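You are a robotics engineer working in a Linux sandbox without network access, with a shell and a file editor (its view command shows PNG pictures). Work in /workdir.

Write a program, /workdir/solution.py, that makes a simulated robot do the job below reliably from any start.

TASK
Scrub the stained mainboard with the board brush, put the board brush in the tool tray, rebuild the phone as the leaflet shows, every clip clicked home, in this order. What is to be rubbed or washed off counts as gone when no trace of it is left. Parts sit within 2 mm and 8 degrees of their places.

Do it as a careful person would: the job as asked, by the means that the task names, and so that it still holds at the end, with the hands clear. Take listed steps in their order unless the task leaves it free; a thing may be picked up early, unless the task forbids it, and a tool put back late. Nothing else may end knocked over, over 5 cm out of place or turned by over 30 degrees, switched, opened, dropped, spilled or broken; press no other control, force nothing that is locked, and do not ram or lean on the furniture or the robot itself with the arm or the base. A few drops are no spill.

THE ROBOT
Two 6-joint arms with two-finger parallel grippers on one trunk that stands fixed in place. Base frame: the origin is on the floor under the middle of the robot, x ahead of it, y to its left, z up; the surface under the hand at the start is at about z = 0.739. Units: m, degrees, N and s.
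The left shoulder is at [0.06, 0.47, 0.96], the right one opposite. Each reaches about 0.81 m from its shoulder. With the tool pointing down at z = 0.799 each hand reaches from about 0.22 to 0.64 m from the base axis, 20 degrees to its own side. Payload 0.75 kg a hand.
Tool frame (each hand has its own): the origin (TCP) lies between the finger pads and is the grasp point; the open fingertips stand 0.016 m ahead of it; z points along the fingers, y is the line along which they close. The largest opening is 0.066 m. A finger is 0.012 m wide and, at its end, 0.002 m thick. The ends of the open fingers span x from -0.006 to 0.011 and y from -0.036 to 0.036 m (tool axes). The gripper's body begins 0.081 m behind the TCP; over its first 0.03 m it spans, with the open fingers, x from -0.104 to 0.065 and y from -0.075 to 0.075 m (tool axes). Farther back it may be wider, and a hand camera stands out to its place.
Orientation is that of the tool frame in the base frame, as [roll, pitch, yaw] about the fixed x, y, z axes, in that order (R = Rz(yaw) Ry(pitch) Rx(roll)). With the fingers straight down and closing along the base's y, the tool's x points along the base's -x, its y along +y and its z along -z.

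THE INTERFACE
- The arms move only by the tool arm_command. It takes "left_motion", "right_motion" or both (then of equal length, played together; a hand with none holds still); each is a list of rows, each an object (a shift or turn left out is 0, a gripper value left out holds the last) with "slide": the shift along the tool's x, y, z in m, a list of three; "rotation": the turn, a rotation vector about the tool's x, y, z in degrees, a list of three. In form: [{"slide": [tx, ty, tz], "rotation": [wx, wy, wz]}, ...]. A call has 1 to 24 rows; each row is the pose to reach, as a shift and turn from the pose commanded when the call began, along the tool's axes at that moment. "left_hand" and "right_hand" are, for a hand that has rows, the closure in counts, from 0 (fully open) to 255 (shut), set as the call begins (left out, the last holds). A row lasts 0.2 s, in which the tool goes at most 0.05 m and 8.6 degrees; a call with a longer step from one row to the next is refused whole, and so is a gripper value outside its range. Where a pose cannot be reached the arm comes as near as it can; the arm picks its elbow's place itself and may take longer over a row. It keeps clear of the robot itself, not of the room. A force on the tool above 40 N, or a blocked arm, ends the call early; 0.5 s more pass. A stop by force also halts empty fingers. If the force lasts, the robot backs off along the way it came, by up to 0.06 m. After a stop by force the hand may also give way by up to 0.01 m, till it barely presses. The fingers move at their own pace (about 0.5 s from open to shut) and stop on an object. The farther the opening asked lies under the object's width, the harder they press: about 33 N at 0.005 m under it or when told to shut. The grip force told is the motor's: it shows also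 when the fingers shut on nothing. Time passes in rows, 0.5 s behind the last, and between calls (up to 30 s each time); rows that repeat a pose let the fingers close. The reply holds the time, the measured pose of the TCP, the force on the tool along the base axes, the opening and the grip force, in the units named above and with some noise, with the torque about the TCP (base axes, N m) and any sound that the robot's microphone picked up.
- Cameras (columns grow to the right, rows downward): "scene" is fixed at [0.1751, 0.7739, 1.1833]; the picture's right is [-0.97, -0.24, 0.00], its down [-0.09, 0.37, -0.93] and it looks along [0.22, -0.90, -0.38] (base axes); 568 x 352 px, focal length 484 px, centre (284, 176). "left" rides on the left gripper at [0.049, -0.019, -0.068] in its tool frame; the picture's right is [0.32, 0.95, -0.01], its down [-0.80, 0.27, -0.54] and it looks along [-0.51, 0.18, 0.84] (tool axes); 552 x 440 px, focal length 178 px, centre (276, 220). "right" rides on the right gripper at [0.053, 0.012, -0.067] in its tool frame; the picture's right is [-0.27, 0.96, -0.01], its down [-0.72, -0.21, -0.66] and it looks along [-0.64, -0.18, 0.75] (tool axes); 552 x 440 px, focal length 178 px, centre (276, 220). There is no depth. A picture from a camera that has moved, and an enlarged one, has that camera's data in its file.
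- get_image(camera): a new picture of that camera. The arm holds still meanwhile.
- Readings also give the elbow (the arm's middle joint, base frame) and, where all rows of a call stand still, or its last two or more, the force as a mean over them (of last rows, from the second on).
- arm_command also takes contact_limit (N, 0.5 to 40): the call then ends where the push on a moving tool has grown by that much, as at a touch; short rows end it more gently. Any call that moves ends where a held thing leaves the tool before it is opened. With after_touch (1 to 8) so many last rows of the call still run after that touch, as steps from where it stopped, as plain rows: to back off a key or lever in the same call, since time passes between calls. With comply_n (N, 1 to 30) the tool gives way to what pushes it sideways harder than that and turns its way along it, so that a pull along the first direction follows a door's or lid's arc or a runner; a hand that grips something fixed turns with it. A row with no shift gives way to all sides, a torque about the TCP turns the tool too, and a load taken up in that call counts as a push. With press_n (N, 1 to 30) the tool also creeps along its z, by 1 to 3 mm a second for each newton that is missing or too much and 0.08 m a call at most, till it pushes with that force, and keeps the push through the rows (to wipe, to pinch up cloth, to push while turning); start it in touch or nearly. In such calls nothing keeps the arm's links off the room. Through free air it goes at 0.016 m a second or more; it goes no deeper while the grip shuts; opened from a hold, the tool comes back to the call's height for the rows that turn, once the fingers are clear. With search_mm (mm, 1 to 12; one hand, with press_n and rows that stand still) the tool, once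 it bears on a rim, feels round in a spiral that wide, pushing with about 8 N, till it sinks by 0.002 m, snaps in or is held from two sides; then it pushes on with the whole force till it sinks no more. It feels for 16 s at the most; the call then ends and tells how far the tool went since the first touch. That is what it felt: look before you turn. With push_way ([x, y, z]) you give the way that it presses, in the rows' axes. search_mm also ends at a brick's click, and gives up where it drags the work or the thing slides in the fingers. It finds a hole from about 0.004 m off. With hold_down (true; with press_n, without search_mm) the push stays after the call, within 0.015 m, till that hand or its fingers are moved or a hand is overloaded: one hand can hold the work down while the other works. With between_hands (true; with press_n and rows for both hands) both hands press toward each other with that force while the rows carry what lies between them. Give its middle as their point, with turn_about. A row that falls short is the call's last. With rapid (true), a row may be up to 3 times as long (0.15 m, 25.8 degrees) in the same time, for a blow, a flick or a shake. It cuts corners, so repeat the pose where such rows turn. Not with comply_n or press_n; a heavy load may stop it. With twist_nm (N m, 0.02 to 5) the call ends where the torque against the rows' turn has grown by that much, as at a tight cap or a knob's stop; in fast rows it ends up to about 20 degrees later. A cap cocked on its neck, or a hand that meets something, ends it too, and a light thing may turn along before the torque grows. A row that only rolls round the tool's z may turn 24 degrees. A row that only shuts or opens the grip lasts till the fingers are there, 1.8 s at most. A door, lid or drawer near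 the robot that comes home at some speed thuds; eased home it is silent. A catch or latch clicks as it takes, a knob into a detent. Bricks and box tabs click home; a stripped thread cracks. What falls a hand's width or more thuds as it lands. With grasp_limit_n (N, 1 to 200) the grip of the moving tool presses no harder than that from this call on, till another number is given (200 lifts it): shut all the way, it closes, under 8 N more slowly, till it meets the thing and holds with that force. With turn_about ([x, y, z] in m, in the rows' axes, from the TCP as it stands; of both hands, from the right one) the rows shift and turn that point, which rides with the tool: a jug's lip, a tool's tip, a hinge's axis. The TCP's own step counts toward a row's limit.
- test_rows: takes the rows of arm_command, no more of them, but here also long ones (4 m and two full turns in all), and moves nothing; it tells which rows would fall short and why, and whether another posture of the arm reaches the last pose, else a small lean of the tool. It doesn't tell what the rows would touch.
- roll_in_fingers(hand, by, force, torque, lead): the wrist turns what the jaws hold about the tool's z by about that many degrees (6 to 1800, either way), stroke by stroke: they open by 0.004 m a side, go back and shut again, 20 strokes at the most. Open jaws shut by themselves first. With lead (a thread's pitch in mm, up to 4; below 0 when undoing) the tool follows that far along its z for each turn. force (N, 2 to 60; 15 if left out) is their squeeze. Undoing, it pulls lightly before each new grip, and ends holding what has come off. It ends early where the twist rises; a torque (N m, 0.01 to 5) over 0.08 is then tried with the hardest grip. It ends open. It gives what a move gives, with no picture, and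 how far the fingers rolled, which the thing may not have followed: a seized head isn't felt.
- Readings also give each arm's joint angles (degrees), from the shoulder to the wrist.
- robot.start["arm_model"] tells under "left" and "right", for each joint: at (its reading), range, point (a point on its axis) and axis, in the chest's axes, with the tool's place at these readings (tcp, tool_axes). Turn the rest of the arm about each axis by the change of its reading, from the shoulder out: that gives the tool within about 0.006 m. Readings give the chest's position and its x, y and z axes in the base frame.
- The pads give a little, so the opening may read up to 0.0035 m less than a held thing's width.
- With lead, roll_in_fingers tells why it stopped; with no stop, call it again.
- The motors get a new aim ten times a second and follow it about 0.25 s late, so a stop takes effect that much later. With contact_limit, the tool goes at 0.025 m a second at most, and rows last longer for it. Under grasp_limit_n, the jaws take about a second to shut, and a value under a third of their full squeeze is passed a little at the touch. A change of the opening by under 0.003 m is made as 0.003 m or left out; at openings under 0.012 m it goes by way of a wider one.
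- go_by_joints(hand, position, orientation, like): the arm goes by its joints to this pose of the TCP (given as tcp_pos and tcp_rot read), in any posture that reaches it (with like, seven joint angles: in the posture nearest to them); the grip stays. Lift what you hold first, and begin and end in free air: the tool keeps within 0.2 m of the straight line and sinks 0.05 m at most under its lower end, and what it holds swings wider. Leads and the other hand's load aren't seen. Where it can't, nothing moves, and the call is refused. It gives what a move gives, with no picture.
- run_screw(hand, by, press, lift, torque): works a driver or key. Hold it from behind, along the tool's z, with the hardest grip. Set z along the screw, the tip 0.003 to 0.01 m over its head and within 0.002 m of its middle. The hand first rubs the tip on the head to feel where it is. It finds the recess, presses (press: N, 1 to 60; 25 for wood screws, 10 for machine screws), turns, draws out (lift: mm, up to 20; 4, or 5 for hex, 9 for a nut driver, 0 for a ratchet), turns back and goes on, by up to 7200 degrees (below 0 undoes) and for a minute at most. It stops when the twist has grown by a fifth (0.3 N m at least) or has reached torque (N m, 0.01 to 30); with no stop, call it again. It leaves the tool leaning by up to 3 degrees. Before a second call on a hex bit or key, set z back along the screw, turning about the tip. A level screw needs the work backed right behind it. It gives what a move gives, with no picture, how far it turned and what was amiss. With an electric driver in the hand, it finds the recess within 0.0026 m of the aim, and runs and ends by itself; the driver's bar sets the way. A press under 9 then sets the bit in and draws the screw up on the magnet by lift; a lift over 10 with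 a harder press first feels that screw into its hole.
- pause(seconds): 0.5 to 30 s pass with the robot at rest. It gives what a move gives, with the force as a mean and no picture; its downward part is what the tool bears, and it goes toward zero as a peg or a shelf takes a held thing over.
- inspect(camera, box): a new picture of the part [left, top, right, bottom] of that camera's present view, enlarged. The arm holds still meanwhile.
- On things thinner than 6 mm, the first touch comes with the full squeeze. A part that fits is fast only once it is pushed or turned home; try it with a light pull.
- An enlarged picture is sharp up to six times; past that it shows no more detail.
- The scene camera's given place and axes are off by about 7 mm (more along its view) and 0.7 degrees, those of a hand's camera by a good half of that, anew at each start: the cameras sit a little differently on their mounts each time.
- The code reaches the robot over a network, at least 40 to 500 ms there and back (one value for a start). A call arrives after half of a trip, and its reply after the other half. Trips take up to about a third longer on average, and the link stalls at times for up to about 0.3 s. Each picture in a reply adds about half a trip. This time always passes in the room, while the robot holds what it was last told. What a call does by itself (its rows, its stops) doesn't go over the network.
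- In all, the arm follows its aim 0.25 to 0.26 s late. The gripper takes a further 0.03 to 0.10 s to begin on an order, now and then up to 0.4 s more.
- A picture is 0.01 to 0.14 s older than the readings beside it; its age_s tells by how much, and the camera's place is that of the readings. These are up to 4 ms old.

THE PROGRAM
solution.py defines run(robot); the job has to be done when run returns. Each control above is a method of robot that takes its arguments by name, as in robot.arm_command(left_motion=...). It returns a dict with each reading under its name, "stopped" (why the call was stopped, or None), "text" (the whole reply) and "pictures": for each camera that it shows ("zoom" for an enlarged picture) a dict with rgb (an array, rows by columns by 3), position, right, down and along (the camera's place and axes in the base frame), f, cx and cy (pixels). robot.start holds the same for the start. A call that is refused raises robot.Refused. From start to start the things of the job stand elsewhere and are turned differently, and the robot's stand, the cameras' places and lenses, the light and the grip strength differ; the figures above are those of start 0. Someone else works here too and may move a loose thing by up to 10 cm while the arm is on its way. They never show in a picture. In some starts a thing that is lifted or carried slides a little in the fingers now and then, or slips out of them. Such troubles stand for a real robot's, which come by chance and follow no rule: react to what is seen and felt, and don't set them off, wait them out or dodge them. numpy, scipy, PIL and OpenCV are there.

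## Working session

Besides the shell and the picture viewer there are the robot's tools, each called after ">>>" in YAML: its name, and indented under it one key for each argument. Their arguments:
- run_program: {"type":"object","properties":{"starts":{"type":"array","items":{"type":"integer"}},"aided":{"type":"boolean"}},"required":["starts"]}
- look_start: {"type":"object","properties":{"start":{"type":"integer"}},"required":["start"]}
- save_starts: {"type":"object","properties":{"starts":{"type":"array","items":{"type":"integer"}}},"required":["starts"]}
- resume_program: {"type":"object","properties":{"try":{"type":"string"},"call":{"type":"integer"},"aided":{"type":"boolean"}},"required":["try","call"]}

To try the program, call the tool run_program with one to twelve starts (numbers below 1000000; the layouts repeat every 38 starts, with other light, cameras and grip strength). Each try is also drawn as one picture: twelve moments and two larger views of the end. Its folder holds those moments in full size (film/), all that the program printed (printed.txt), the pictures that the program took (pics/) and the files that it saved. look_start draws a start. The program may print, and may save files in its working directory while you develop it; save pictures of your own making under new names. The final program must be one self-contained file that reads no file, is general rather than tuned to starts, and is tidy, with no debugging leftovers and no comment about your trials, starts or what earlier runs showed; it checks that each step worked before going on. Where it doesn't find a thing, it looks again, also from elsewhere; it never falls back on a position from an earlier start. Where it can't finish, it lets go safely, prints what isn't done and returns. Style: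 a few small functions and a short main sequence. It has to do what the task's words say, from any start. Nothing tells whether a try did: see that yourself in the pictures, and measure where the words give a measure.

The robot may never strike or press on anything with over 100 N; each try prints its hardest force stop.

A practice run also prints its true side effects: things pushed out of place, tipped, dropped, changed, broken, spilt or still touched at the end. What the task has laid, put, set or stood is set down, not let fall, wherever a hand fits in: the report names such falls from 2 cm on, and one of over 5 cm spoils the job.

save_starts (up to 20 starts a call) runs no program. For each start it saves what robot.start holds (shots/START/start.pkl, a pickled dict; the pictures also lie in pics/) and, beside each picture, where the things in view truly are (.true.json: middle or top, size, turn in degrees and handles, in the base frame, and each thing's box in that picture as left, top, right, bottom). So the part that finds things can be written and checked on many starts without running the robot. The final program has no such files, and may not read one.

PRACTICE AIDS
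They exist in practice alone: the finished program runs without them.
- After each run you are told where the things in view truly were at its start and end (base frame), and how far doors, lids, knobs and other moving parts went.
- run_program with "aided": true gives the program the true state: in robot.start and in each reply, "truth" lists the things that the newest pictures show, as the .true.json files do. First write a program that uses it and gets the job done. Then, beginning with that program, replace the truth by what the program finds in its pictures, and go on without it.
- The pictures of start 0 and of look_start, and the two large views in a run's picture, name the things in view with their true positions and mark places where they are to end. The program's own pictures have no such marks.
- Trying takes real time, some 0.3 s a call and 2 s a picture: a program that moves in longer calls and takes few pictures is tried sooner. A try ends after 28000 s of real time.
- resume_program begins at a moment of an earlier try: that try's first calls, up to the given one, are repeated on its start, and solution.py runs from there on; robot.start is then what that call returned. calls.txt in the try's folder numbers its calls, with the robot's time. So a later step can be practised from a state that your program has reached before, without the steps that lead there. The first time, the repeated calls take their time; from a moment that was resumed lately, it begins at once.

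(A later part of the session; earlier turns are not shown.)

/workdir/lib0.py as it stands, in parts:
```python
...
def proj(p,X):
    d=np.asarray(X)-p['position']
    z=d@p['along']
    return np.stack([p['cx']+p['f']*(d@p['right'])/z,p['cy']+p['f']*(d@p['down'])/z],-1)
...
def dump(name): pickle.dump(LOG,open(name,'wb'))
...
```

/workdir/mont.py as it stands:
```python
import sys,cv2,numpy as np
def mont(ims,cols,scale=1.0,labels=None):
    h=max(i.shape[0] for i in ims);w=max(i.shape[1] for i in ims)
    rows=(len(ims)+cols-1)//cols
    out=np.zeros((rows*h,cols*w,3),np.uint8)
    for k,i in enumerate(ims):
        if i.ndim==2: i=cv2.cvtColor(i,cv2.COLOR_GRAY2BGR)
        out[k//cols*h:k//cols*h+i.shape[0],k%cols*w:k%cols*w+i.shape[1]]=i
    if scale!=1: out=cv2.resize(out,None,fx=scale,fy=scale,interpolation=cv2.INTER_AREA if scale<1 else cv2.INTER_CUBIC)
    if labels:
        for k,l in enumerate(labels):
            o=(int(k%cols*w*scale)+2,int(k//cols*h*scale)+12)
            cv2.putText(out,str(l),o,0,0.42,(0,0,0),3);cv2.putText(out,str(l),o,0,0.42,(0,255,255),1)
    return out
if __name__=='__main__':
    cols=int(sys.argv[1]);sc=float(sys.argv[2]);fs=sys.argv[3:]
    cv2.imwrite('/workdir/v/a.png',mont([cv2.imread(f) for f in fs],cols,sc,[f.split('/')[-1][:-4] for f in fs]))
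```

View /workdir/v/a.png

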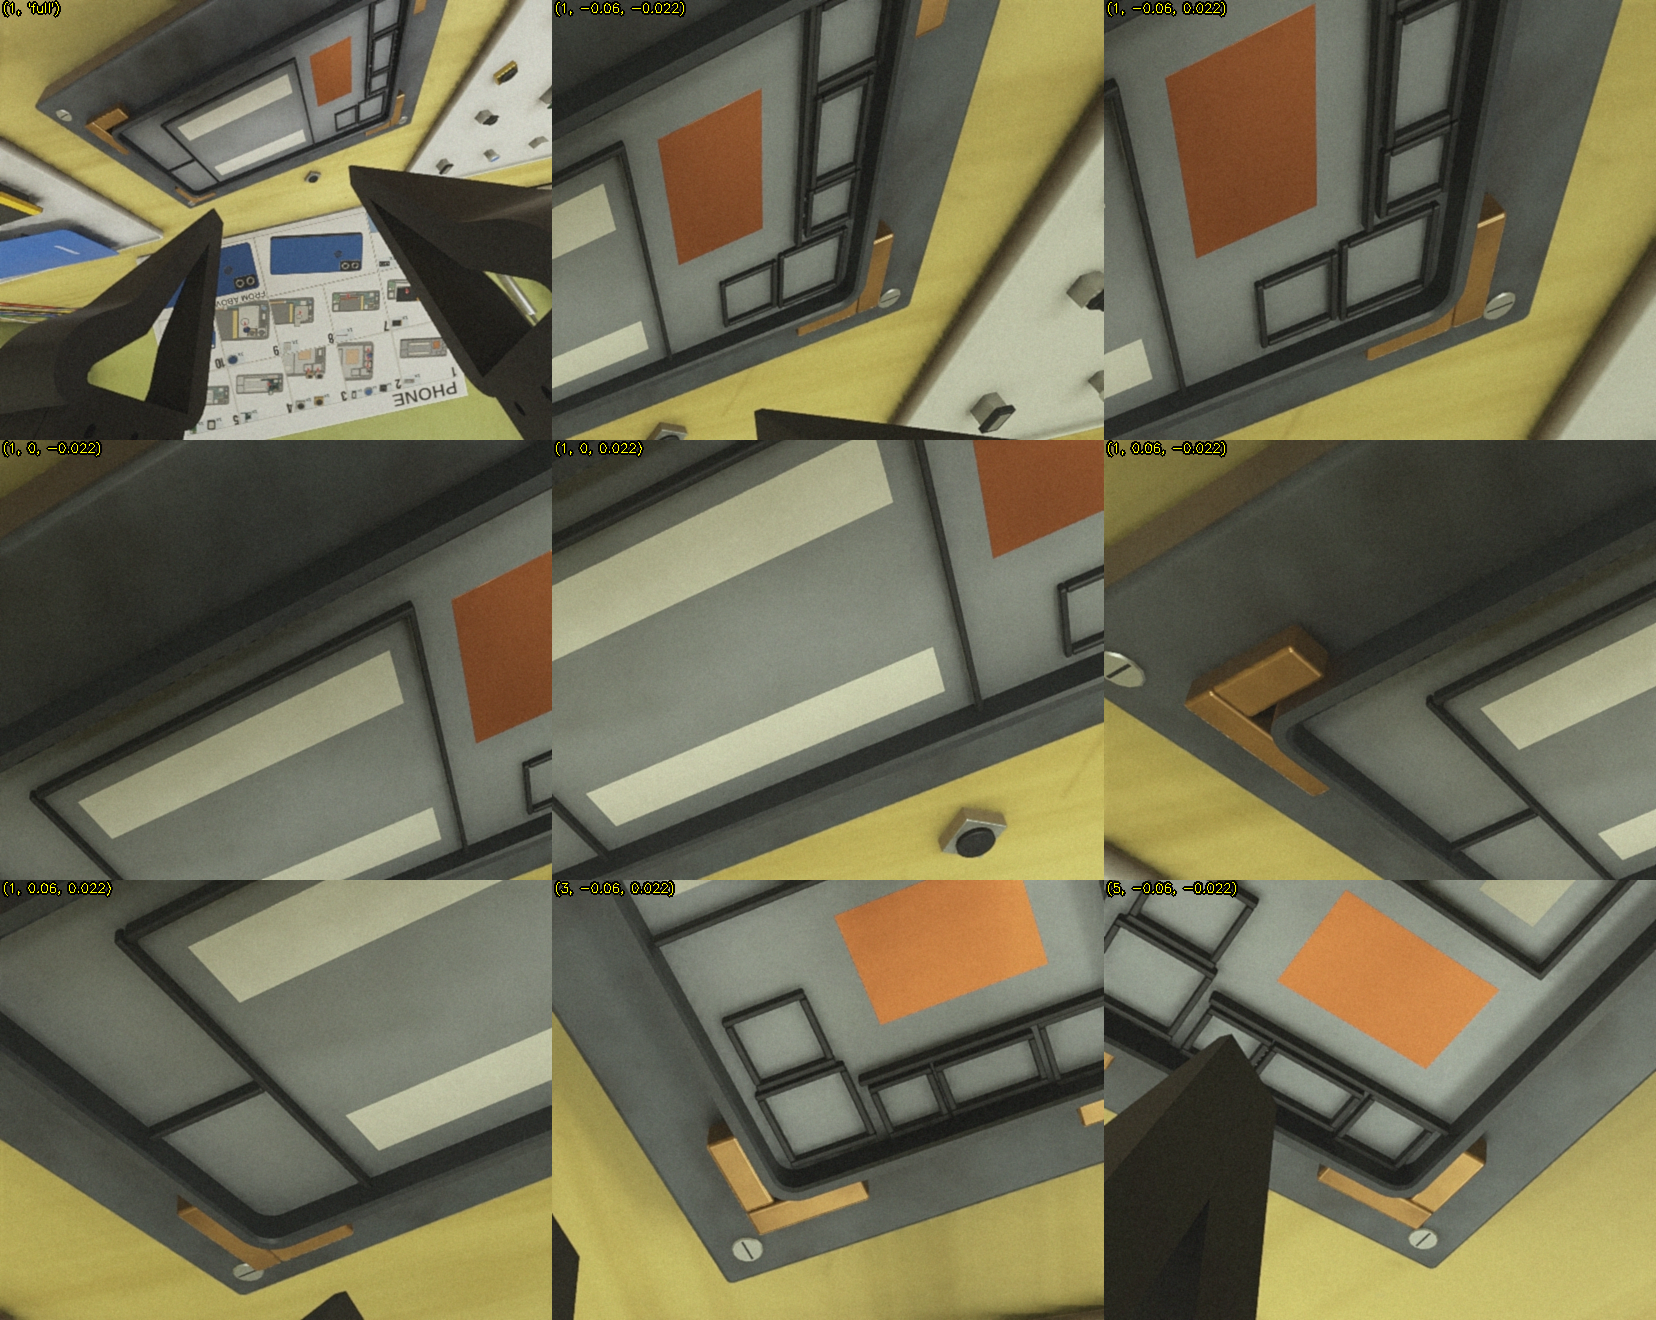

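```bash
cd /workdir; cat > pg.py <<'E'
"""offline photogrammetry helpers (mm)"""
import numpy as np,cv2,pickle
from scipy.spatial.transform import Rotation as Rot
from mont import mont
np.set_printoptions(precision=2,suppress=True,linewidth=170)
def pose(p=(0,0,0),R=None,yaw=0):
    T=np.eye(4);T[:3,:3]=Rot.from_euler('z',yaw,degrees=True).as_matrix() if R is None else R;T[:3,3]=p;return T
inv=np.linalg.inv
def app(T,P): return np.asarray(P)@T[:3,:3].T+T[:3,3]
def expm(x): return pose(x[:3],Rot.from_rotvec(x[3:6]).as_matrix())
def logm(T): return np.r_[T[:3,3],Rot.from_matrix(T[:3,:3]).as_rotvec(degrees=True)]
def campose(p):
    R=Rot.from_matrix(np.stack([p['right'],p['down'],p['along']],1)).as_matrix()
    return pose(p['position']*1000,R)
def sample(pics,uv):
    sh=uv.shape[:-1];uv=uv.reshape(-1,uv.shape[-2],2)
    out=np.zeros(uv.shape[:2]+(3,),np.float32);F=np.zeros(uv.shape[:2])
    for p in sorted(pics,key=lambda p:p['f']):
        h,w=p['rgb'].shape[:2]
        x=(uv[...,0]*p['f']+p['cx']-.5).astype(np.float32);y=(uv[...,1]*p['f']+p['cy']-.5).astype(np.float32)
        ok=(x>1)&(y>1)&(x<w-2)&(y<h-2)
        out[ok]=cv2.remap(p['rgb'].astype(np.float32),x,y,cv2.INTER_CUBIC)[ok];F[ok]=p['f']
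    return out.reshape(sh+(3,)),F.reshape(sh)
def ortho(pics,T,x0,x1,y0,y1,z,res,grid=0,gain=1):
    xs=np.arange(x0,x1,res)+res/2;ys=np.arange(y1,y0,-res)-res/2
    X=np.stack([*np.meshgrid(xs,ys),np.full((len(ys),len(xs)),z)],-1)
    C=app(T,X);im=sample(pics,C[...,:2]/np.maximum(C[...,2:],1e-3))[0]
    im=np.ascontiguousarray((255*(np.clip(im,0,255)/255)**(1/gain)).astype(np.uint8)[...,::-1])
    if grid:
        for x in np.arange(np.ceil(x0/grid)*grid,x1,grid):
            for y in np.arange(np.ceil(y0/grid)*grid,y1,grid):
                cv2.circle(im,(int((x-x0)/res),int((y1-y)/res)),1,(0,255,0),-1)
            cv2.putText(im,'%g'%x,(int((x-x0)/res)-10,10),0,.38,(0,0,255),1)
        for y in np.arange(np.ceil(y0/grid)*grid,y1,grid): cv2.putText(im,'%g'%y,(0,int((y1-y)/res)+4),0,.38,(0,0,255),1)
    return im
def groups(f,key=lambda t:t[0]):
    G={}
    for l in pickle.load(open(f,'rb')):
        g=G.setdefault(key(l['tag']),dict(l,pics=[]));g['pics'].append(l['pic'])
    for g in G.values(): g['cam']=campose(g['pics'][0])
    return G
def show(im): cv2.imwrite('/workdir/v/a.png',im)
E
python3 -c "
from pg import *
G=groups('runs/007_start35/frame35.pkl')
F=pose([414,-167,752],yaw=-88)
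ims=[]
for i,g in G.items():
    print([ (campose(p)[:3,3]-g['cam'][:3,3]).round(1).tolist() for p in g['pics'][1::3]], logm(inv(pose(g['p']*1000,g['R']))@g['cam']))
    im=ortho(g['pics'],inv(g['cam'])@F,-120,120,-75,75,0,0.5)
    cv2.rectangle(im,(46,40),(434,260),(0,0,255));ims.append(im)
show(mont(ims,3,1,list(G)))
"
```

```text
[[0.0, 0.0, 0.0], [0.0, 0.0, 0.0]] [ 51.83  12.01 -71.27 -27.68 -35.18 104.61]
[[0.0, 0.0, 0.0], [0.0, 0.0, 0.0]] [ 51.88  11.65 -71.36 -27.74 -35.23 104.52]
[[0.0, 0.0, 0.0], [0.0, 0.0, 0.0]] [ 51.68  11.77 -71.24 -27.75 -35.23 104.56]
[[0.0, 0.0, 0.0], [0.0, 0.0, 0.0]] [ 51.36  11.62 -71.05 -27.66 -35.15 104.63]
[[0.0, 0.0, 0.0], [0.0, 0.0, 0.0]] [ 51.8   11.61 -71.31 -27.7  -35.1  104.59]
[[0.0, 0.0, 0.0], [0.0, 0.0, 0.0]] [ 51.74  11.59 -71.29 -27.76 -35.21 104.61]
[[0.0, 0.0, 0.0], [0.0, 0.0, 0.0]] [ 51.57  11.51 -71.35 -27.77 -35.23 104.6 ]
[[0.0, 0.0, 0.0], [0.0, 0.0, 0.0]] [ 51.4   11.67 -71.32 -27.68 -35.22 104.61]
[[0.0, 0.0, 0.0], [0.0, 0.0, 0.0]] [ 51.7   11.82 -71.27 -27.7  -35.26 104.61]
[[0.0, 0.0, 0.0], [0.0, 0.0, 0.0]] [ 51.3   11.6  -70.97 -27.78 -35.29 104.54]
```

View /workdir/v/a.png

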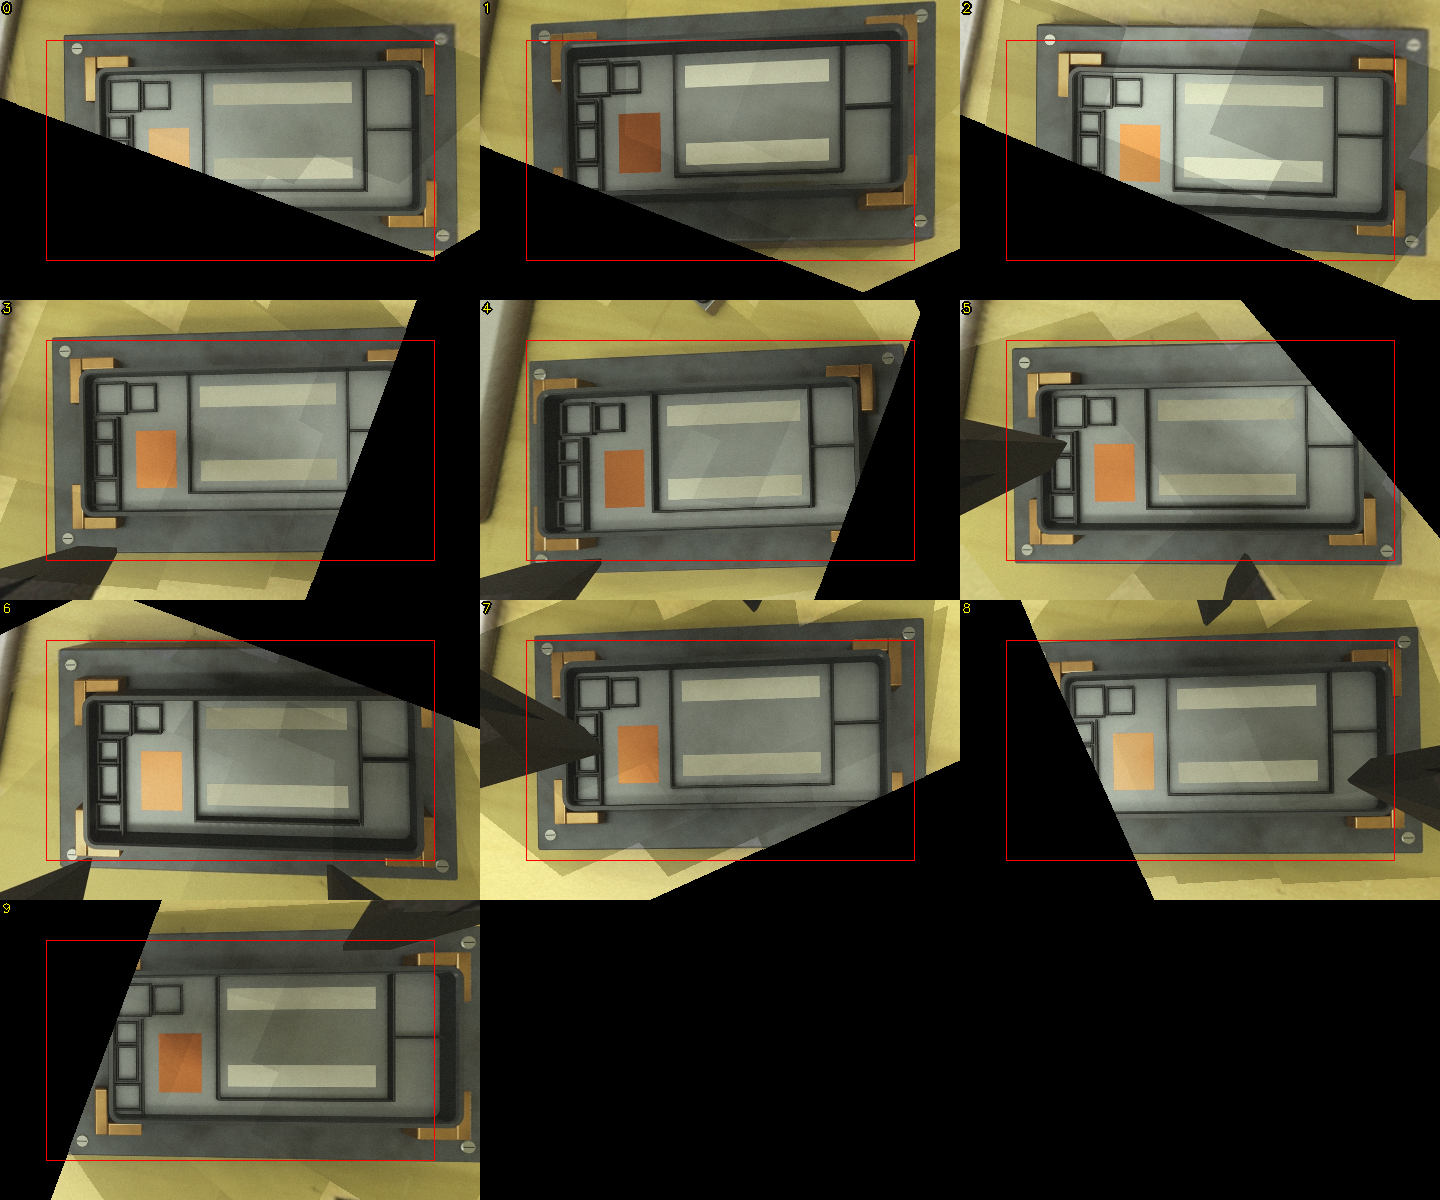

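```bash
cd /workdir; cat >> pg.py <<'E'
from scipy.ndimage import gaussian_filter1d
def rect(x0,x1,y0,y1,r=0):
    if r==0: return np.array([[x1,y1],[x0,y1],[x0,y0],[x1,y0]],float)
    a=np.radians(np.arange(4)[:,None]*90+np.linspace(0,90,5))
    return (rect(x0+r,x1-r,y0+r,y1-r)[:,None]+r*np.stack([np.cos(a),np.sin(a)],-1)).reshape(-1,2)
def box(w,h,r=0,x=0,y=0): return rect(x-w/2,x+w/2,y-h/2,y+h/2,r)
def disc(d,x=0,y=0):
    a=np.arange(32)*np.pi/16
    return np.stack([x+d/2*np.cos(a),y+d/2*np.sin(a)],-1)
class Model:
    """prisms: (outline or [outline,hole..], z0, z1, colour)"""
    RES=0.05
    def __init__(s,prisms,step=1.0,counts=None,paint=True):
        s.prisms=prisms;P=[];D=[];s.counts=[];own=[];k=0
        for j,(o,z0,z1,c) in enumerate(prisms):
            for ring in (o if isinstance(o,list) else [o]):
                d=np.roll(ring,-1,0)-ring;L=np.linalg.norm(d,axis=1)
                n=np.maximum(1,np.round(L/step)).astype(int) if counts is None else counts[k]
                s.counts.append(n);k+=1
                i=np.repeat(np.arange(len(n)),n);t=(np.arange(len(i))-np.repeat(np.cumsum(n)-n,n)+.5)/n[i]
                for z in ((z1,) if z0 is None else (z1,z0)):
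                    P.append(np.c_[ring[i]+t[:,None]*d[i],np.full(len(i),z)]);D.append(np.c_[d[i]/L[i,None],np.zeros(len(i))]);own.append(np.full(len(i),j))
        s.P=np.concatenate(P);s.D=np.concatenate(D);s.own=np.concatenate(own)
        if not paint: return
        s.lo=s.P.min(0)-[1,1,0];s.hi=s.P.max(0)+[1,1,0]
        s.lab=np.zeros(np.ceil((s.hi-s.lo)[1::-1]/s.RES).astype(int),np.uint8)
        for j in np.argsort([p[2] for p in prisms],kind='stable'):
            o=prisms[j][0]
            cv2.fillPoly(s.lab,[np.round((r-s.lo[:2])/s.RES*16).astype(np.int32) for r in (o if isinstance(o,list) else [o])],int(j+1),shift=4)
        s.top=np.array([-1e3]+[p[2] for p in prisms]);s.col=np.array([[np.nan]*3]+[[np.nan]*3 if p[3] is None else np.log(np.array(p[3])*np.ones(3)+12.) for p in prisms])
    def label(s,X):
        i=np.round((X[...,:2]-s.lo[:2])/s.RES).astype(int)
        return s.lab[np.clip(i[...,1],0,s.lab.shape[0]-1),np.clip(i[...,0],0,s.lab.shape[1]-1)]
    def cast(s,eye,X):
        z=np.unique(np.r_[np.arange(s.lo[2],s.hi[2],0.2),s.top[1:]])[::-1]
        Q=eye+(X-eye)[:,None]*((z-eye[2])/(X[:,2:]-eye[2]))[...,None]
        l=s.label(Q);hit=s.top[l]>=z-1e-6;k=hit.argmax(1);i=np.arange(len(X))
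        l=np.where(hit.any(1),l[i,k],0)
        return l,(l>0)&(s.top[l]>z[k]+1e-3),np.where(l>0,z[k],-1e3)
    def visible(s,eye):
        n=np.cross(s.P-eye,s.D);n/=np.linalg.norm(n,axis=1)[:,None]
        (la,sa,za),(lb,sb,zb)=s.cast(eye,s.P-.15*n),s.cast(eye,s.P+.15*n)
        ok=((la!=lb)|(sa!=sb))&(np.abs(np.maximum(za,zb)-s.P[:,2])<.7)&(np.minimum(za,zb)<s.P[:,2]+.05)&~(sa&sb)
        return ok,n,s.col[lb]-s.col[la]
def prep(pics):
    for p in pics:
        if 'log' not in p: p['log']=np.log(cv2.GaussianBlur(p['rgb'].astype(np.float32),(0,0),.7)+12)
def gradients(pics,C,n,d,reach,step,width=.3):
    """colour gradient (per edge width) along n for camera-frame points C"""
    prep(pics);s=np.arange(-round(reach/step),round(reach/step)+1)*step
    X=C[:,None,None]+n[:,None,None]*s[None,:,None,None]+d[:,None,None]*np.linspace(-width,width,3)[None,None,:,None]
    uv=X[...,:2]/np.maximum(X[...,2:],1)
    out=np.zeros((len(C),len(s),3),np.float32);F=np.zeros(len(C))
    for p in sorted(pics,key=lambda p:-p['f']):
        h,w=p['rgb'].shape[:2];px=(uv*p['f']+[p['cx']-.5,p['cy']-.5]).astype(np.float32)
        ok=((px>1)&(px<[w-2,h-2])).all((1,2,3))&(F==0)
        if ok.any():
            out[ok]=cv2.remap(p['log'],px[ok].reshape(ok.sum(),-1,2),None,cv2.INTER_LINEAR).reshape(ok.sum(),len(s),3,3).mean(2);F[ok]=p['f']
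    lin=gaussian_filter1d(np.exp(out),1.2,axis=1,order=1,mode='nearest')*3
    return s,gaussian_filter1d(out,1.2,axis=1,order=1,mode='nearest')*3,F,lin
def scores(M,pics,T,reach,step,hide=None):
    ok,n,dc=M.visible(inv(T)[:3,3]);C=app(T,M.P)
    if hide is not None: ok&=~hide(C)
    i=np.flatnonzero(ok);n=n[i]@T[:3,:3].T;dc=dc[i]
    s,g,F,lin=gradients(pics,C[i],n,M.D[i]@T[:3,:3].T,reach,step)
    m=np.linalg.norm(g,axis=2);L=np.linalg.norm(dc,axis=1)
    known=np.nan_to_num(L)>.5
    cos=np.einsum('nsc,nc->ns',g,np.nan_to_num(dc))/(m*np.nan_to_num(L)[:,None]+1e-9)
    pol=np.where(known[:,None],np.clip(cos*1.5+.3,0,1),1)
    sc=m**2/(m**2+.2**2)*pol
    k=F>0
    return i[k],C[i][k],n[k],s,sc[k],(np.linalg.norm(lin,axis=2)*pol)[k],F[k]
def peaks(s,sc,m,sig):
    pk=np.zeros_like(sc,bool);pk[:,1:-1]=(m[:,1:-1]>m[:,:-2])&(m[:,1:-1]>=m[:,2:])
    v=np.where(pk,sc*np.sqrt(m/(m.max(1,keepdims=True)+1e-9)),0)*np.exp(-.5*(s/sig)**2);k=np.clip(v.argmax(1),1,len(s)-2);i=np.arange(len(k))
    a,b,c=m[i,k-1],m[i,k],m[i,k+1]
    return s[k]+np.clip(.5*(a-c)/(a-2*b+c-1e-9),-1,1)*(s[1]-s[0]),np.where(pk[i,k],sc[i,k],0)
def slide(M,pics,T,reach,step,turns=(0,),hide=None):
    i,C,n,s,sc,m,F=scores(M,pics,T,reach*1.3,step,hide)
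    no=n@T[:3,:3];J=np.c_[no[:,:2],np.cross(M.P[i],no)[:,2]]
    a=np.arange(-reach,reach+1e-6,step*1.5);X=np.stack(np.meshgrid(a,a,np.radians(turns)),-1).reshape(-1,3)
    sub=np.arange(0,len(i),max(1,len(i)//600))
    k=np.clip(np.round(X@J[sub].T/step).astype(int)+len(s)//2,0,len(s)-1)
    x=X[sc[sub,k].sum(1).argmax()]
    return T@expm([x[0],x[1],0,0,0,x[2]])
def refine(M,pics,T,reaches=(3,2,2,1.2,1.2,.8,.5,.5),hide=None,prior=(10,10,10,.1,.1,.1)):
    T0=T
    for r in reaches:
        i,C,n,s,sc,m,F=scores(M,pics,T,r,max(.06,r/12),hide)
        e,w=peaks(s,sc,m,r/1.5)
        no=n@T[:3,:3];J=np.c_[no,np.cross(M.P[i],no)];x=np.zeros(6)
        d=logm(inv(T0)@T);d[3:]=np.radians(d[3:]);Pr=np.diag(1/np.array(prior,float)**2)*(r*.6)**2
        for _ in range(6):
            W=w/(1+((e-J@x)/(r/4))**2)**2
            x=np.linalg.solve(J.T@(J*W[:,None])+Pr,J.T@(W*e)-Pr@d)
        T=T@expm(x)
    return T,W.mean()
def bundle(fn,par,views,free,reaches=(1.5,1,.7,.5,.4),step=1.,prior=(10,10,10,.1,.1,.1),verbose=True):
    """views: dicts with pics,T(cam<-obj),optional hide. fits par[free] and all T"""
    for r in reaches:
        M=Model(fn(**par),step)
        dP=np.stack([(Model(fn(**{**par,k:par[k]+.01}),counts=M.counts,paint=False).P-M.P)/.01 for k in free],-1)
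        rows=[];E=[];Wt=[];nf=len(free)
        for v,g in enumerate(views):
            i,C,n,s,sc,m,F=scores(M,g['pics'],g['T'],r,max(.05,r/12),g.get('hide'))
            e,w=peaks(s,sc,m,r/1.5);no=n@g['T'][:3,:3]
            J=np.zeros((len(i),nf+6*len(views)),np.float32);J[:,:nf]=np.einsum('nc,nck->nk',no,dP[i]);J[:,nf+6*v:nf+6*v+6]=np.c_[no,np.cross(M.P[i],no)]
            rows.append(J);E.append(e);Wt.append(w*np.clip(F/C[:,2]/5,0,1)**2)
        J=np.concatenate(rows).astype(float);e=np.concatenate(E);w=np.concatenate(Wt);x=np.zeros(J.shape[1])
        Pr=np.diag(np.r_[np.ones(nf)*.3,np.tile(.1/np.array(prior,float)**2,len(views))])
        for _ in range(5):
            W=w/(1+((e-J@x)/(r/3))**2)**2
            x=np.linalg.solve(J.T@(J*W[:,None])+Pr,J.T@(W*e))
        for k,d in zip(free,x): par[k]+=d
        for v,g in enumerate(views): g['T']=g['T']@expm(x[nf+6*v:nf+6*v+6])
    if verbose: print('rms %.3f'%np.sqrt((W*(e-J@x)**2).sum()/W.sum()),', '.join('%s=%.2f'%(k,par[k]) for k in free))
    return par
def overlay(M,p,T,k=1,hide=None,gain=1):
    im=cv2.resize((255*(p['rgb'][...,::-1]/255.)**(1/gain)).astype(np.uint8),None,fx=k,fy=k,interpolation=cv2.INTER_CUBIC)
    ok=M.visible(inv(T)[:3,3])[0];C=app(T,M.P)
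    if hide is not None: ok&=~hide(C)
    C=C[ok&(C[:,2]>5)]
    for u in (C[:,:2]/C[:,2:]*p['f']+[p['cx'],p['cy']])*k-.5:
        u=np.round(u).astype(int)
        if 0<=u[0]<im.shape[1] and 0<=u[1]<im.shape[0]: im[u[1],u[0]]=(0,255,0)
    return im
E
cat > m1.py <<'E'
from pg import *
G=groups('runs/007_start35/frame35.pkl')
F=pose([414,-167,752],yaw=-88)
def fn(zf,ox0,ox1,oy0,oy1,tx0,tx1,ty0,ty1,ty2,ty3,sx,sy,sd,zs):
    return [(box(194,110,1),None,0,70),(box(146,64),None,zf,None),(rect(ox0,ox1,oy0,oy1),None,zf,(210,125,65)),(rect(tx0,tx1,ty0,ty1),None,zf,190),(rect(tx0,tx1,ty2,ty3),None,zf,190)]+[(disc(sd,a*sx,b*sy),None,zs,170) for a in (-1,1) for b in (-1,1)]
def fn2(**k):
    l=fn(**k);return l[:1]+l[2:]
par=dict(zf=2.5,ox0=-54,ox1=-34,oy0=-22,oy1=6,tx0=-22.5,tx1=44.5,ty0=-19,ty1=-8.5,ty2=17.5,ty3=28,sx=91,sy=46,sd=6,zs=.3)
M=Model(fn2(**par))
for i,g in G.items():
    T=slide(M,g['pics'],inv(g['cam'])@F,18,.8,(-3,0,3))
    g['T'],q=refine(M,g['pics'],T,(5,5,4,3,3,2,2))
    print(i,q,logm(inv(F)@g['cam']@g['T']))
bundle(fn2,par,list(G.values()),list(par),(2.5,2,2,1.5,1.5,1,1,.7,.5,.5))
for i,g in G.items(): print(i,logm(inv(F)@g['cam']@g['T']))
pickle.dump({i:g['T'] for i,g in G.items()},open('v/T35.pkl','wb'))
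show(np.vstack([ortho(G[i]['pics'],G[i]['T'],-85,85,-42,42,par['zf'],0.1,5,1.6) for i in (2,3)]))
E
time python3 m1.py
```

```text
0 0.5021213290504649 [ 8.93  4.8   0.67  0.67 -1.35  1.1 ]
1 0.4323867227116455 [-15.67   9.31   1.55   1.07  -1.9    0.96]
2 0.47338708535725055 [14.36  5.85  1.11  0.2  -1.35 -0.62]
3 0.527179789132671 [ 3.11  3.63  0.94  0.25 -1.15  1.07]
4 0.49134143269420294 [ 0.92 -5.13 -0.55 -1.22 -0.01  2.64]
5 0.49684503337554914 [ 2.49 -2.39  0.49  0.6  -1.09  0.43]
6 0.31453728705688655 [-14.77  -5.3    0.24  -0.47  -1.93   0.36]
7 0.5686936593301999 [ 3.38  5.95  0.47  0.37 -1.86  1.18]
8 0.5719601986621561 [10.43  2.73 -0.79  0.25 -2.37  1.05]
9 0.3802589293936745 [12.16  2.22  2.33 -0.49  0.2  -1.12]
rms 0.046 zf=3.80, ox0=-52.15, ox1=-32.07, oy0=-22.11, oy1=6.04, tx0=-20.09, tx1=46.20, ty0=-19.11, ty1=-9.01, ty2=17.04, ty3=27.15, sx=89.28, sy=47.19, sd=5.70, zs=1.29
0 [ 7.08  5.26  0.42 -0.07 -2.81  0.71]
1 [-16.85   8.18   2.44   0.98  -2.19   0.61]
2 [12.53  6.89  0.42  0.23 -3.25 -0.53]
3 [ 1.54  3.8   0.69  0.15 -2.11  0.8 ]
4 [-0.07 -5.04 -0.63 -1.3  -0.28  2.56]
5 [ 0.95 -1.81  0.53 -0.16 -2.03  1.  ]
6 [-15.79  -4.74   0.02  -1.12  -2.85   1.42]
7 [ 2.41  5.85  0.85  0.09 -2.45  0.89]
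8 [ 9.02  2.94 -0.62 -0.25 -2.87  0.97]
9 [ 9.83  2.8   3.13 -0.67 -0.28 -0.9 ]
real	0m4.761s
user	0m6.695s
sys	0m0.542s
```

View /workdir/v/a.png

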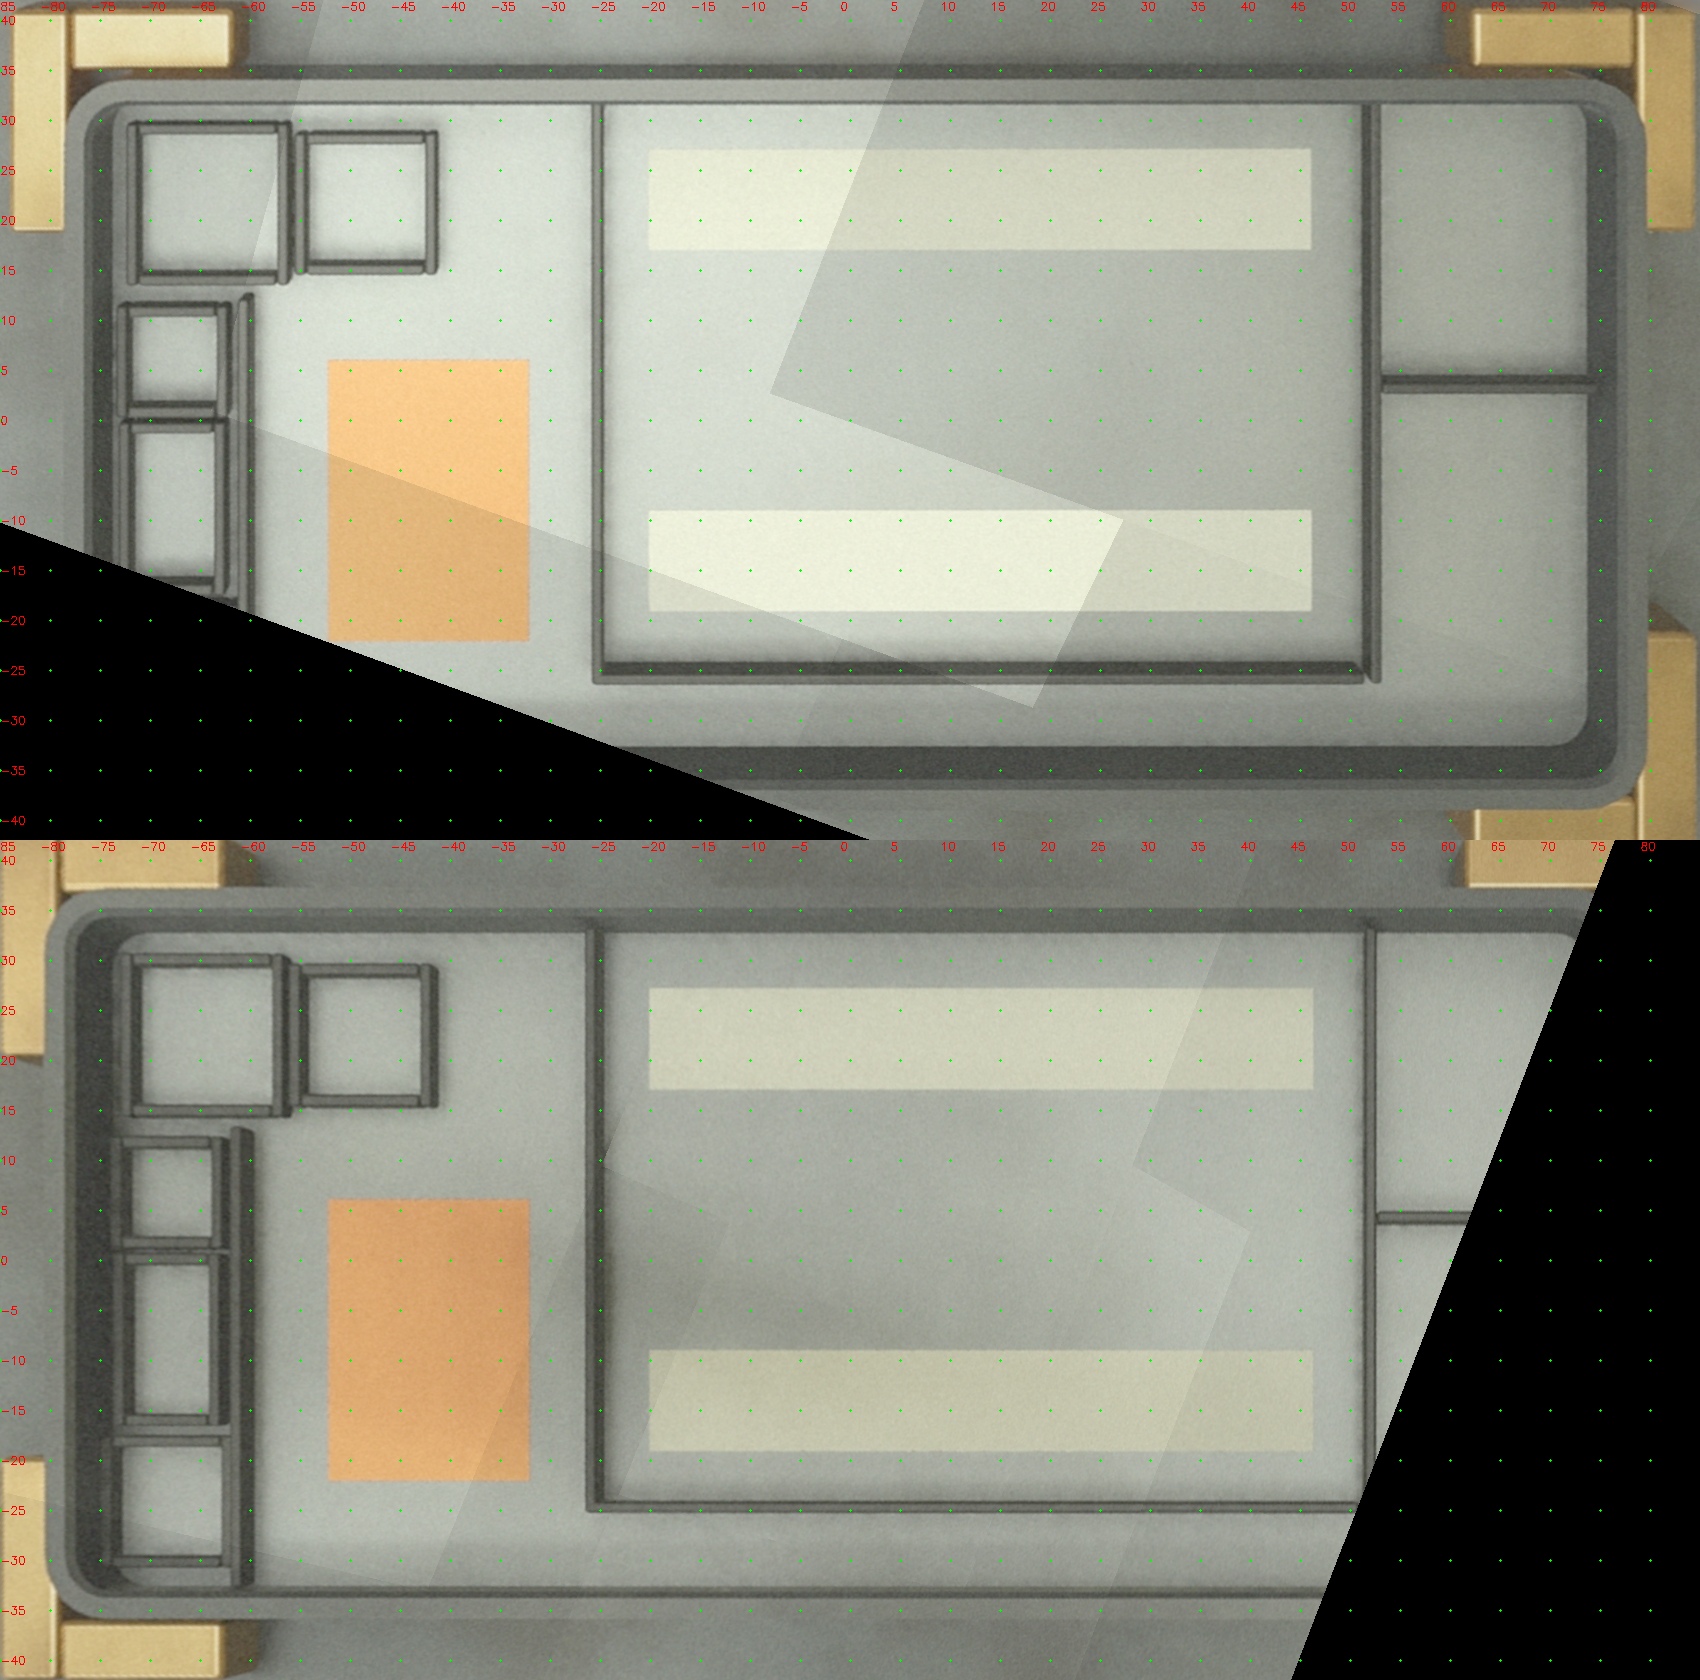

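```bash
cd /workdir
cat > m2.py <<'E'
from pg import *
G=groups('runs/007_start35/frame35.pkl')
for i,T in pickle.load(open('v/T35.pkl','rb')).items(): G[i]['T']=T
def fn(**k):
    globals().update(k)
    l=[(box(jw,jh,1,jx,jy),None,zj,70),(box(wi,hi,ri),None,3.5,130),([box(wo,ho,ro),box(wi,hi,ri)],None,zt,45),(rect(-52,-32,-22,6),None,zo,(210,125,65)),(rect(-20,46,-19,-9),None,zo,230),(rect(-20,46,17,27),None,zo,230)]
    l+=[(disc(sd,a*sx+jx,b*sy+jy),None,zs,170) for a in (-1,1) for b in (-1,1)]
    l+=[(np.array([[bx0,by1],[bx1,by1],[bx1,by0],[bx2,by0],[bx2,by2],[bx0,by2]])*[a,b]+[jx,jy],zj,zb,(170,115,55)) for a in (-1,1) for b in (-1,1)]
    for n in 'mwsec':
        x,y,w,h=[k[n+c] for c in 'XYWH']
        l.append(([box(w+2*t,h+2*t,0,x,y),box(w,h,0,x,y)],3.5,zp,35))
    l+=[(rect(a0,a1,ay0,ay1),3.5,zr,35),(rect(b0,b1,by,32.7),3.5,zr,35),(rect(c0,c1,by,32.7),3.5,zr,35),(rect(b1,c0,d0,d1),3.5,zr,35),(rect(c1,73.7,e0,e1),3.5,zr,35)]
    return l
par=dict(jw=193.3,jh=109.5,jx=0,jy=0,zj=-.3,wi=147.2,hi=65.2,ri=3.5,wo=152,ho=70,ro=6,zt=9,zo=3.52,sd=5.7,sx=89,sy=47,zs=1,bx0=60.5,bx1=76.5,bx2=81.5,by0=19.5,by1=35.5,by2=40.5,zb=6.3,t=.8,zp=5,zr=5.5,
 mX=-64,mY=22,mW=13.8,mH=13.8,wX=-48,wY=22,wW=11.8,wH=11.8,sX=-67,sY=6,sW=8.8,sH=8.8,eX=-67,eY=-8,eW=8.8,eH=15,cX=-67,cY=-24,cW=10.8,cH=10.8,
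 a0=-60,a1=-59.2,ay0=-32.6,ay1=12.5,b0=-25.3,b1=-24.5,by=-24.8,c0=51,c1=52,d0=-24.8,d1=-24,e0=3.5,e1=4.4)
bundle(fn,par,list(G.values()),list(par),(1,1,.8,.7,.6,.5,.5,.4,.4),step=1.5)
pickle.dump({i:g['T'] for i,g in G.items()},open('v/T35b.pkl','wb'))
M=Model(fn(**par),.4)
show(mont([overlay(M,G[i]['pics'][j],G[i]['T'],1.6,gain=1.7) for i,j in ((3,2),(6,1),(2,5),(4,1))],2))
E
time python3 m2.py
```

```text
rms 0.052 jw=192.93, jh=109.13, jx=-0.01, jy=-0.06, zj=-0.26, wi=146.57, hi=64.78, ri=3.42, wo=152.44, ho=70.21, ro=5.43, zt=8.78, zo=3.29, sd=5.88, sx=88.75, sy=46.88, zs=0.88, bx0=61.04, bx1=77.01, bx2=82.37, by0=19.96, by1=35.96, by2=41.01, zb=6.15, t=1.32, zp=3.55, zr=5.91, mX=-63.51, mY=22.06, mW=13.49, mH=13.58, wX=-47.91, wY=22.07, wW=11.55, wH=11.55, sX=-67.02, sY=6.52, sW=8.51, sH=8.60, eX=-66.98, eY=-8.00, eW=8.13, eH=14.47, cX=-67.39, cY=-23.96, cW=9.76, cH=10.59, a0=-59.22, a1=-59.20, ay0=-32.62, ay1=12.82, b0=-25.48, b1=-24.43, by=-24.94, c0=50.91, c1=51.90, d0=-25.00, d1=-23.89, e0=3.51, e1=4.54
real	0m6.587s
user	0m7.493s
sys	0m0.601s
```

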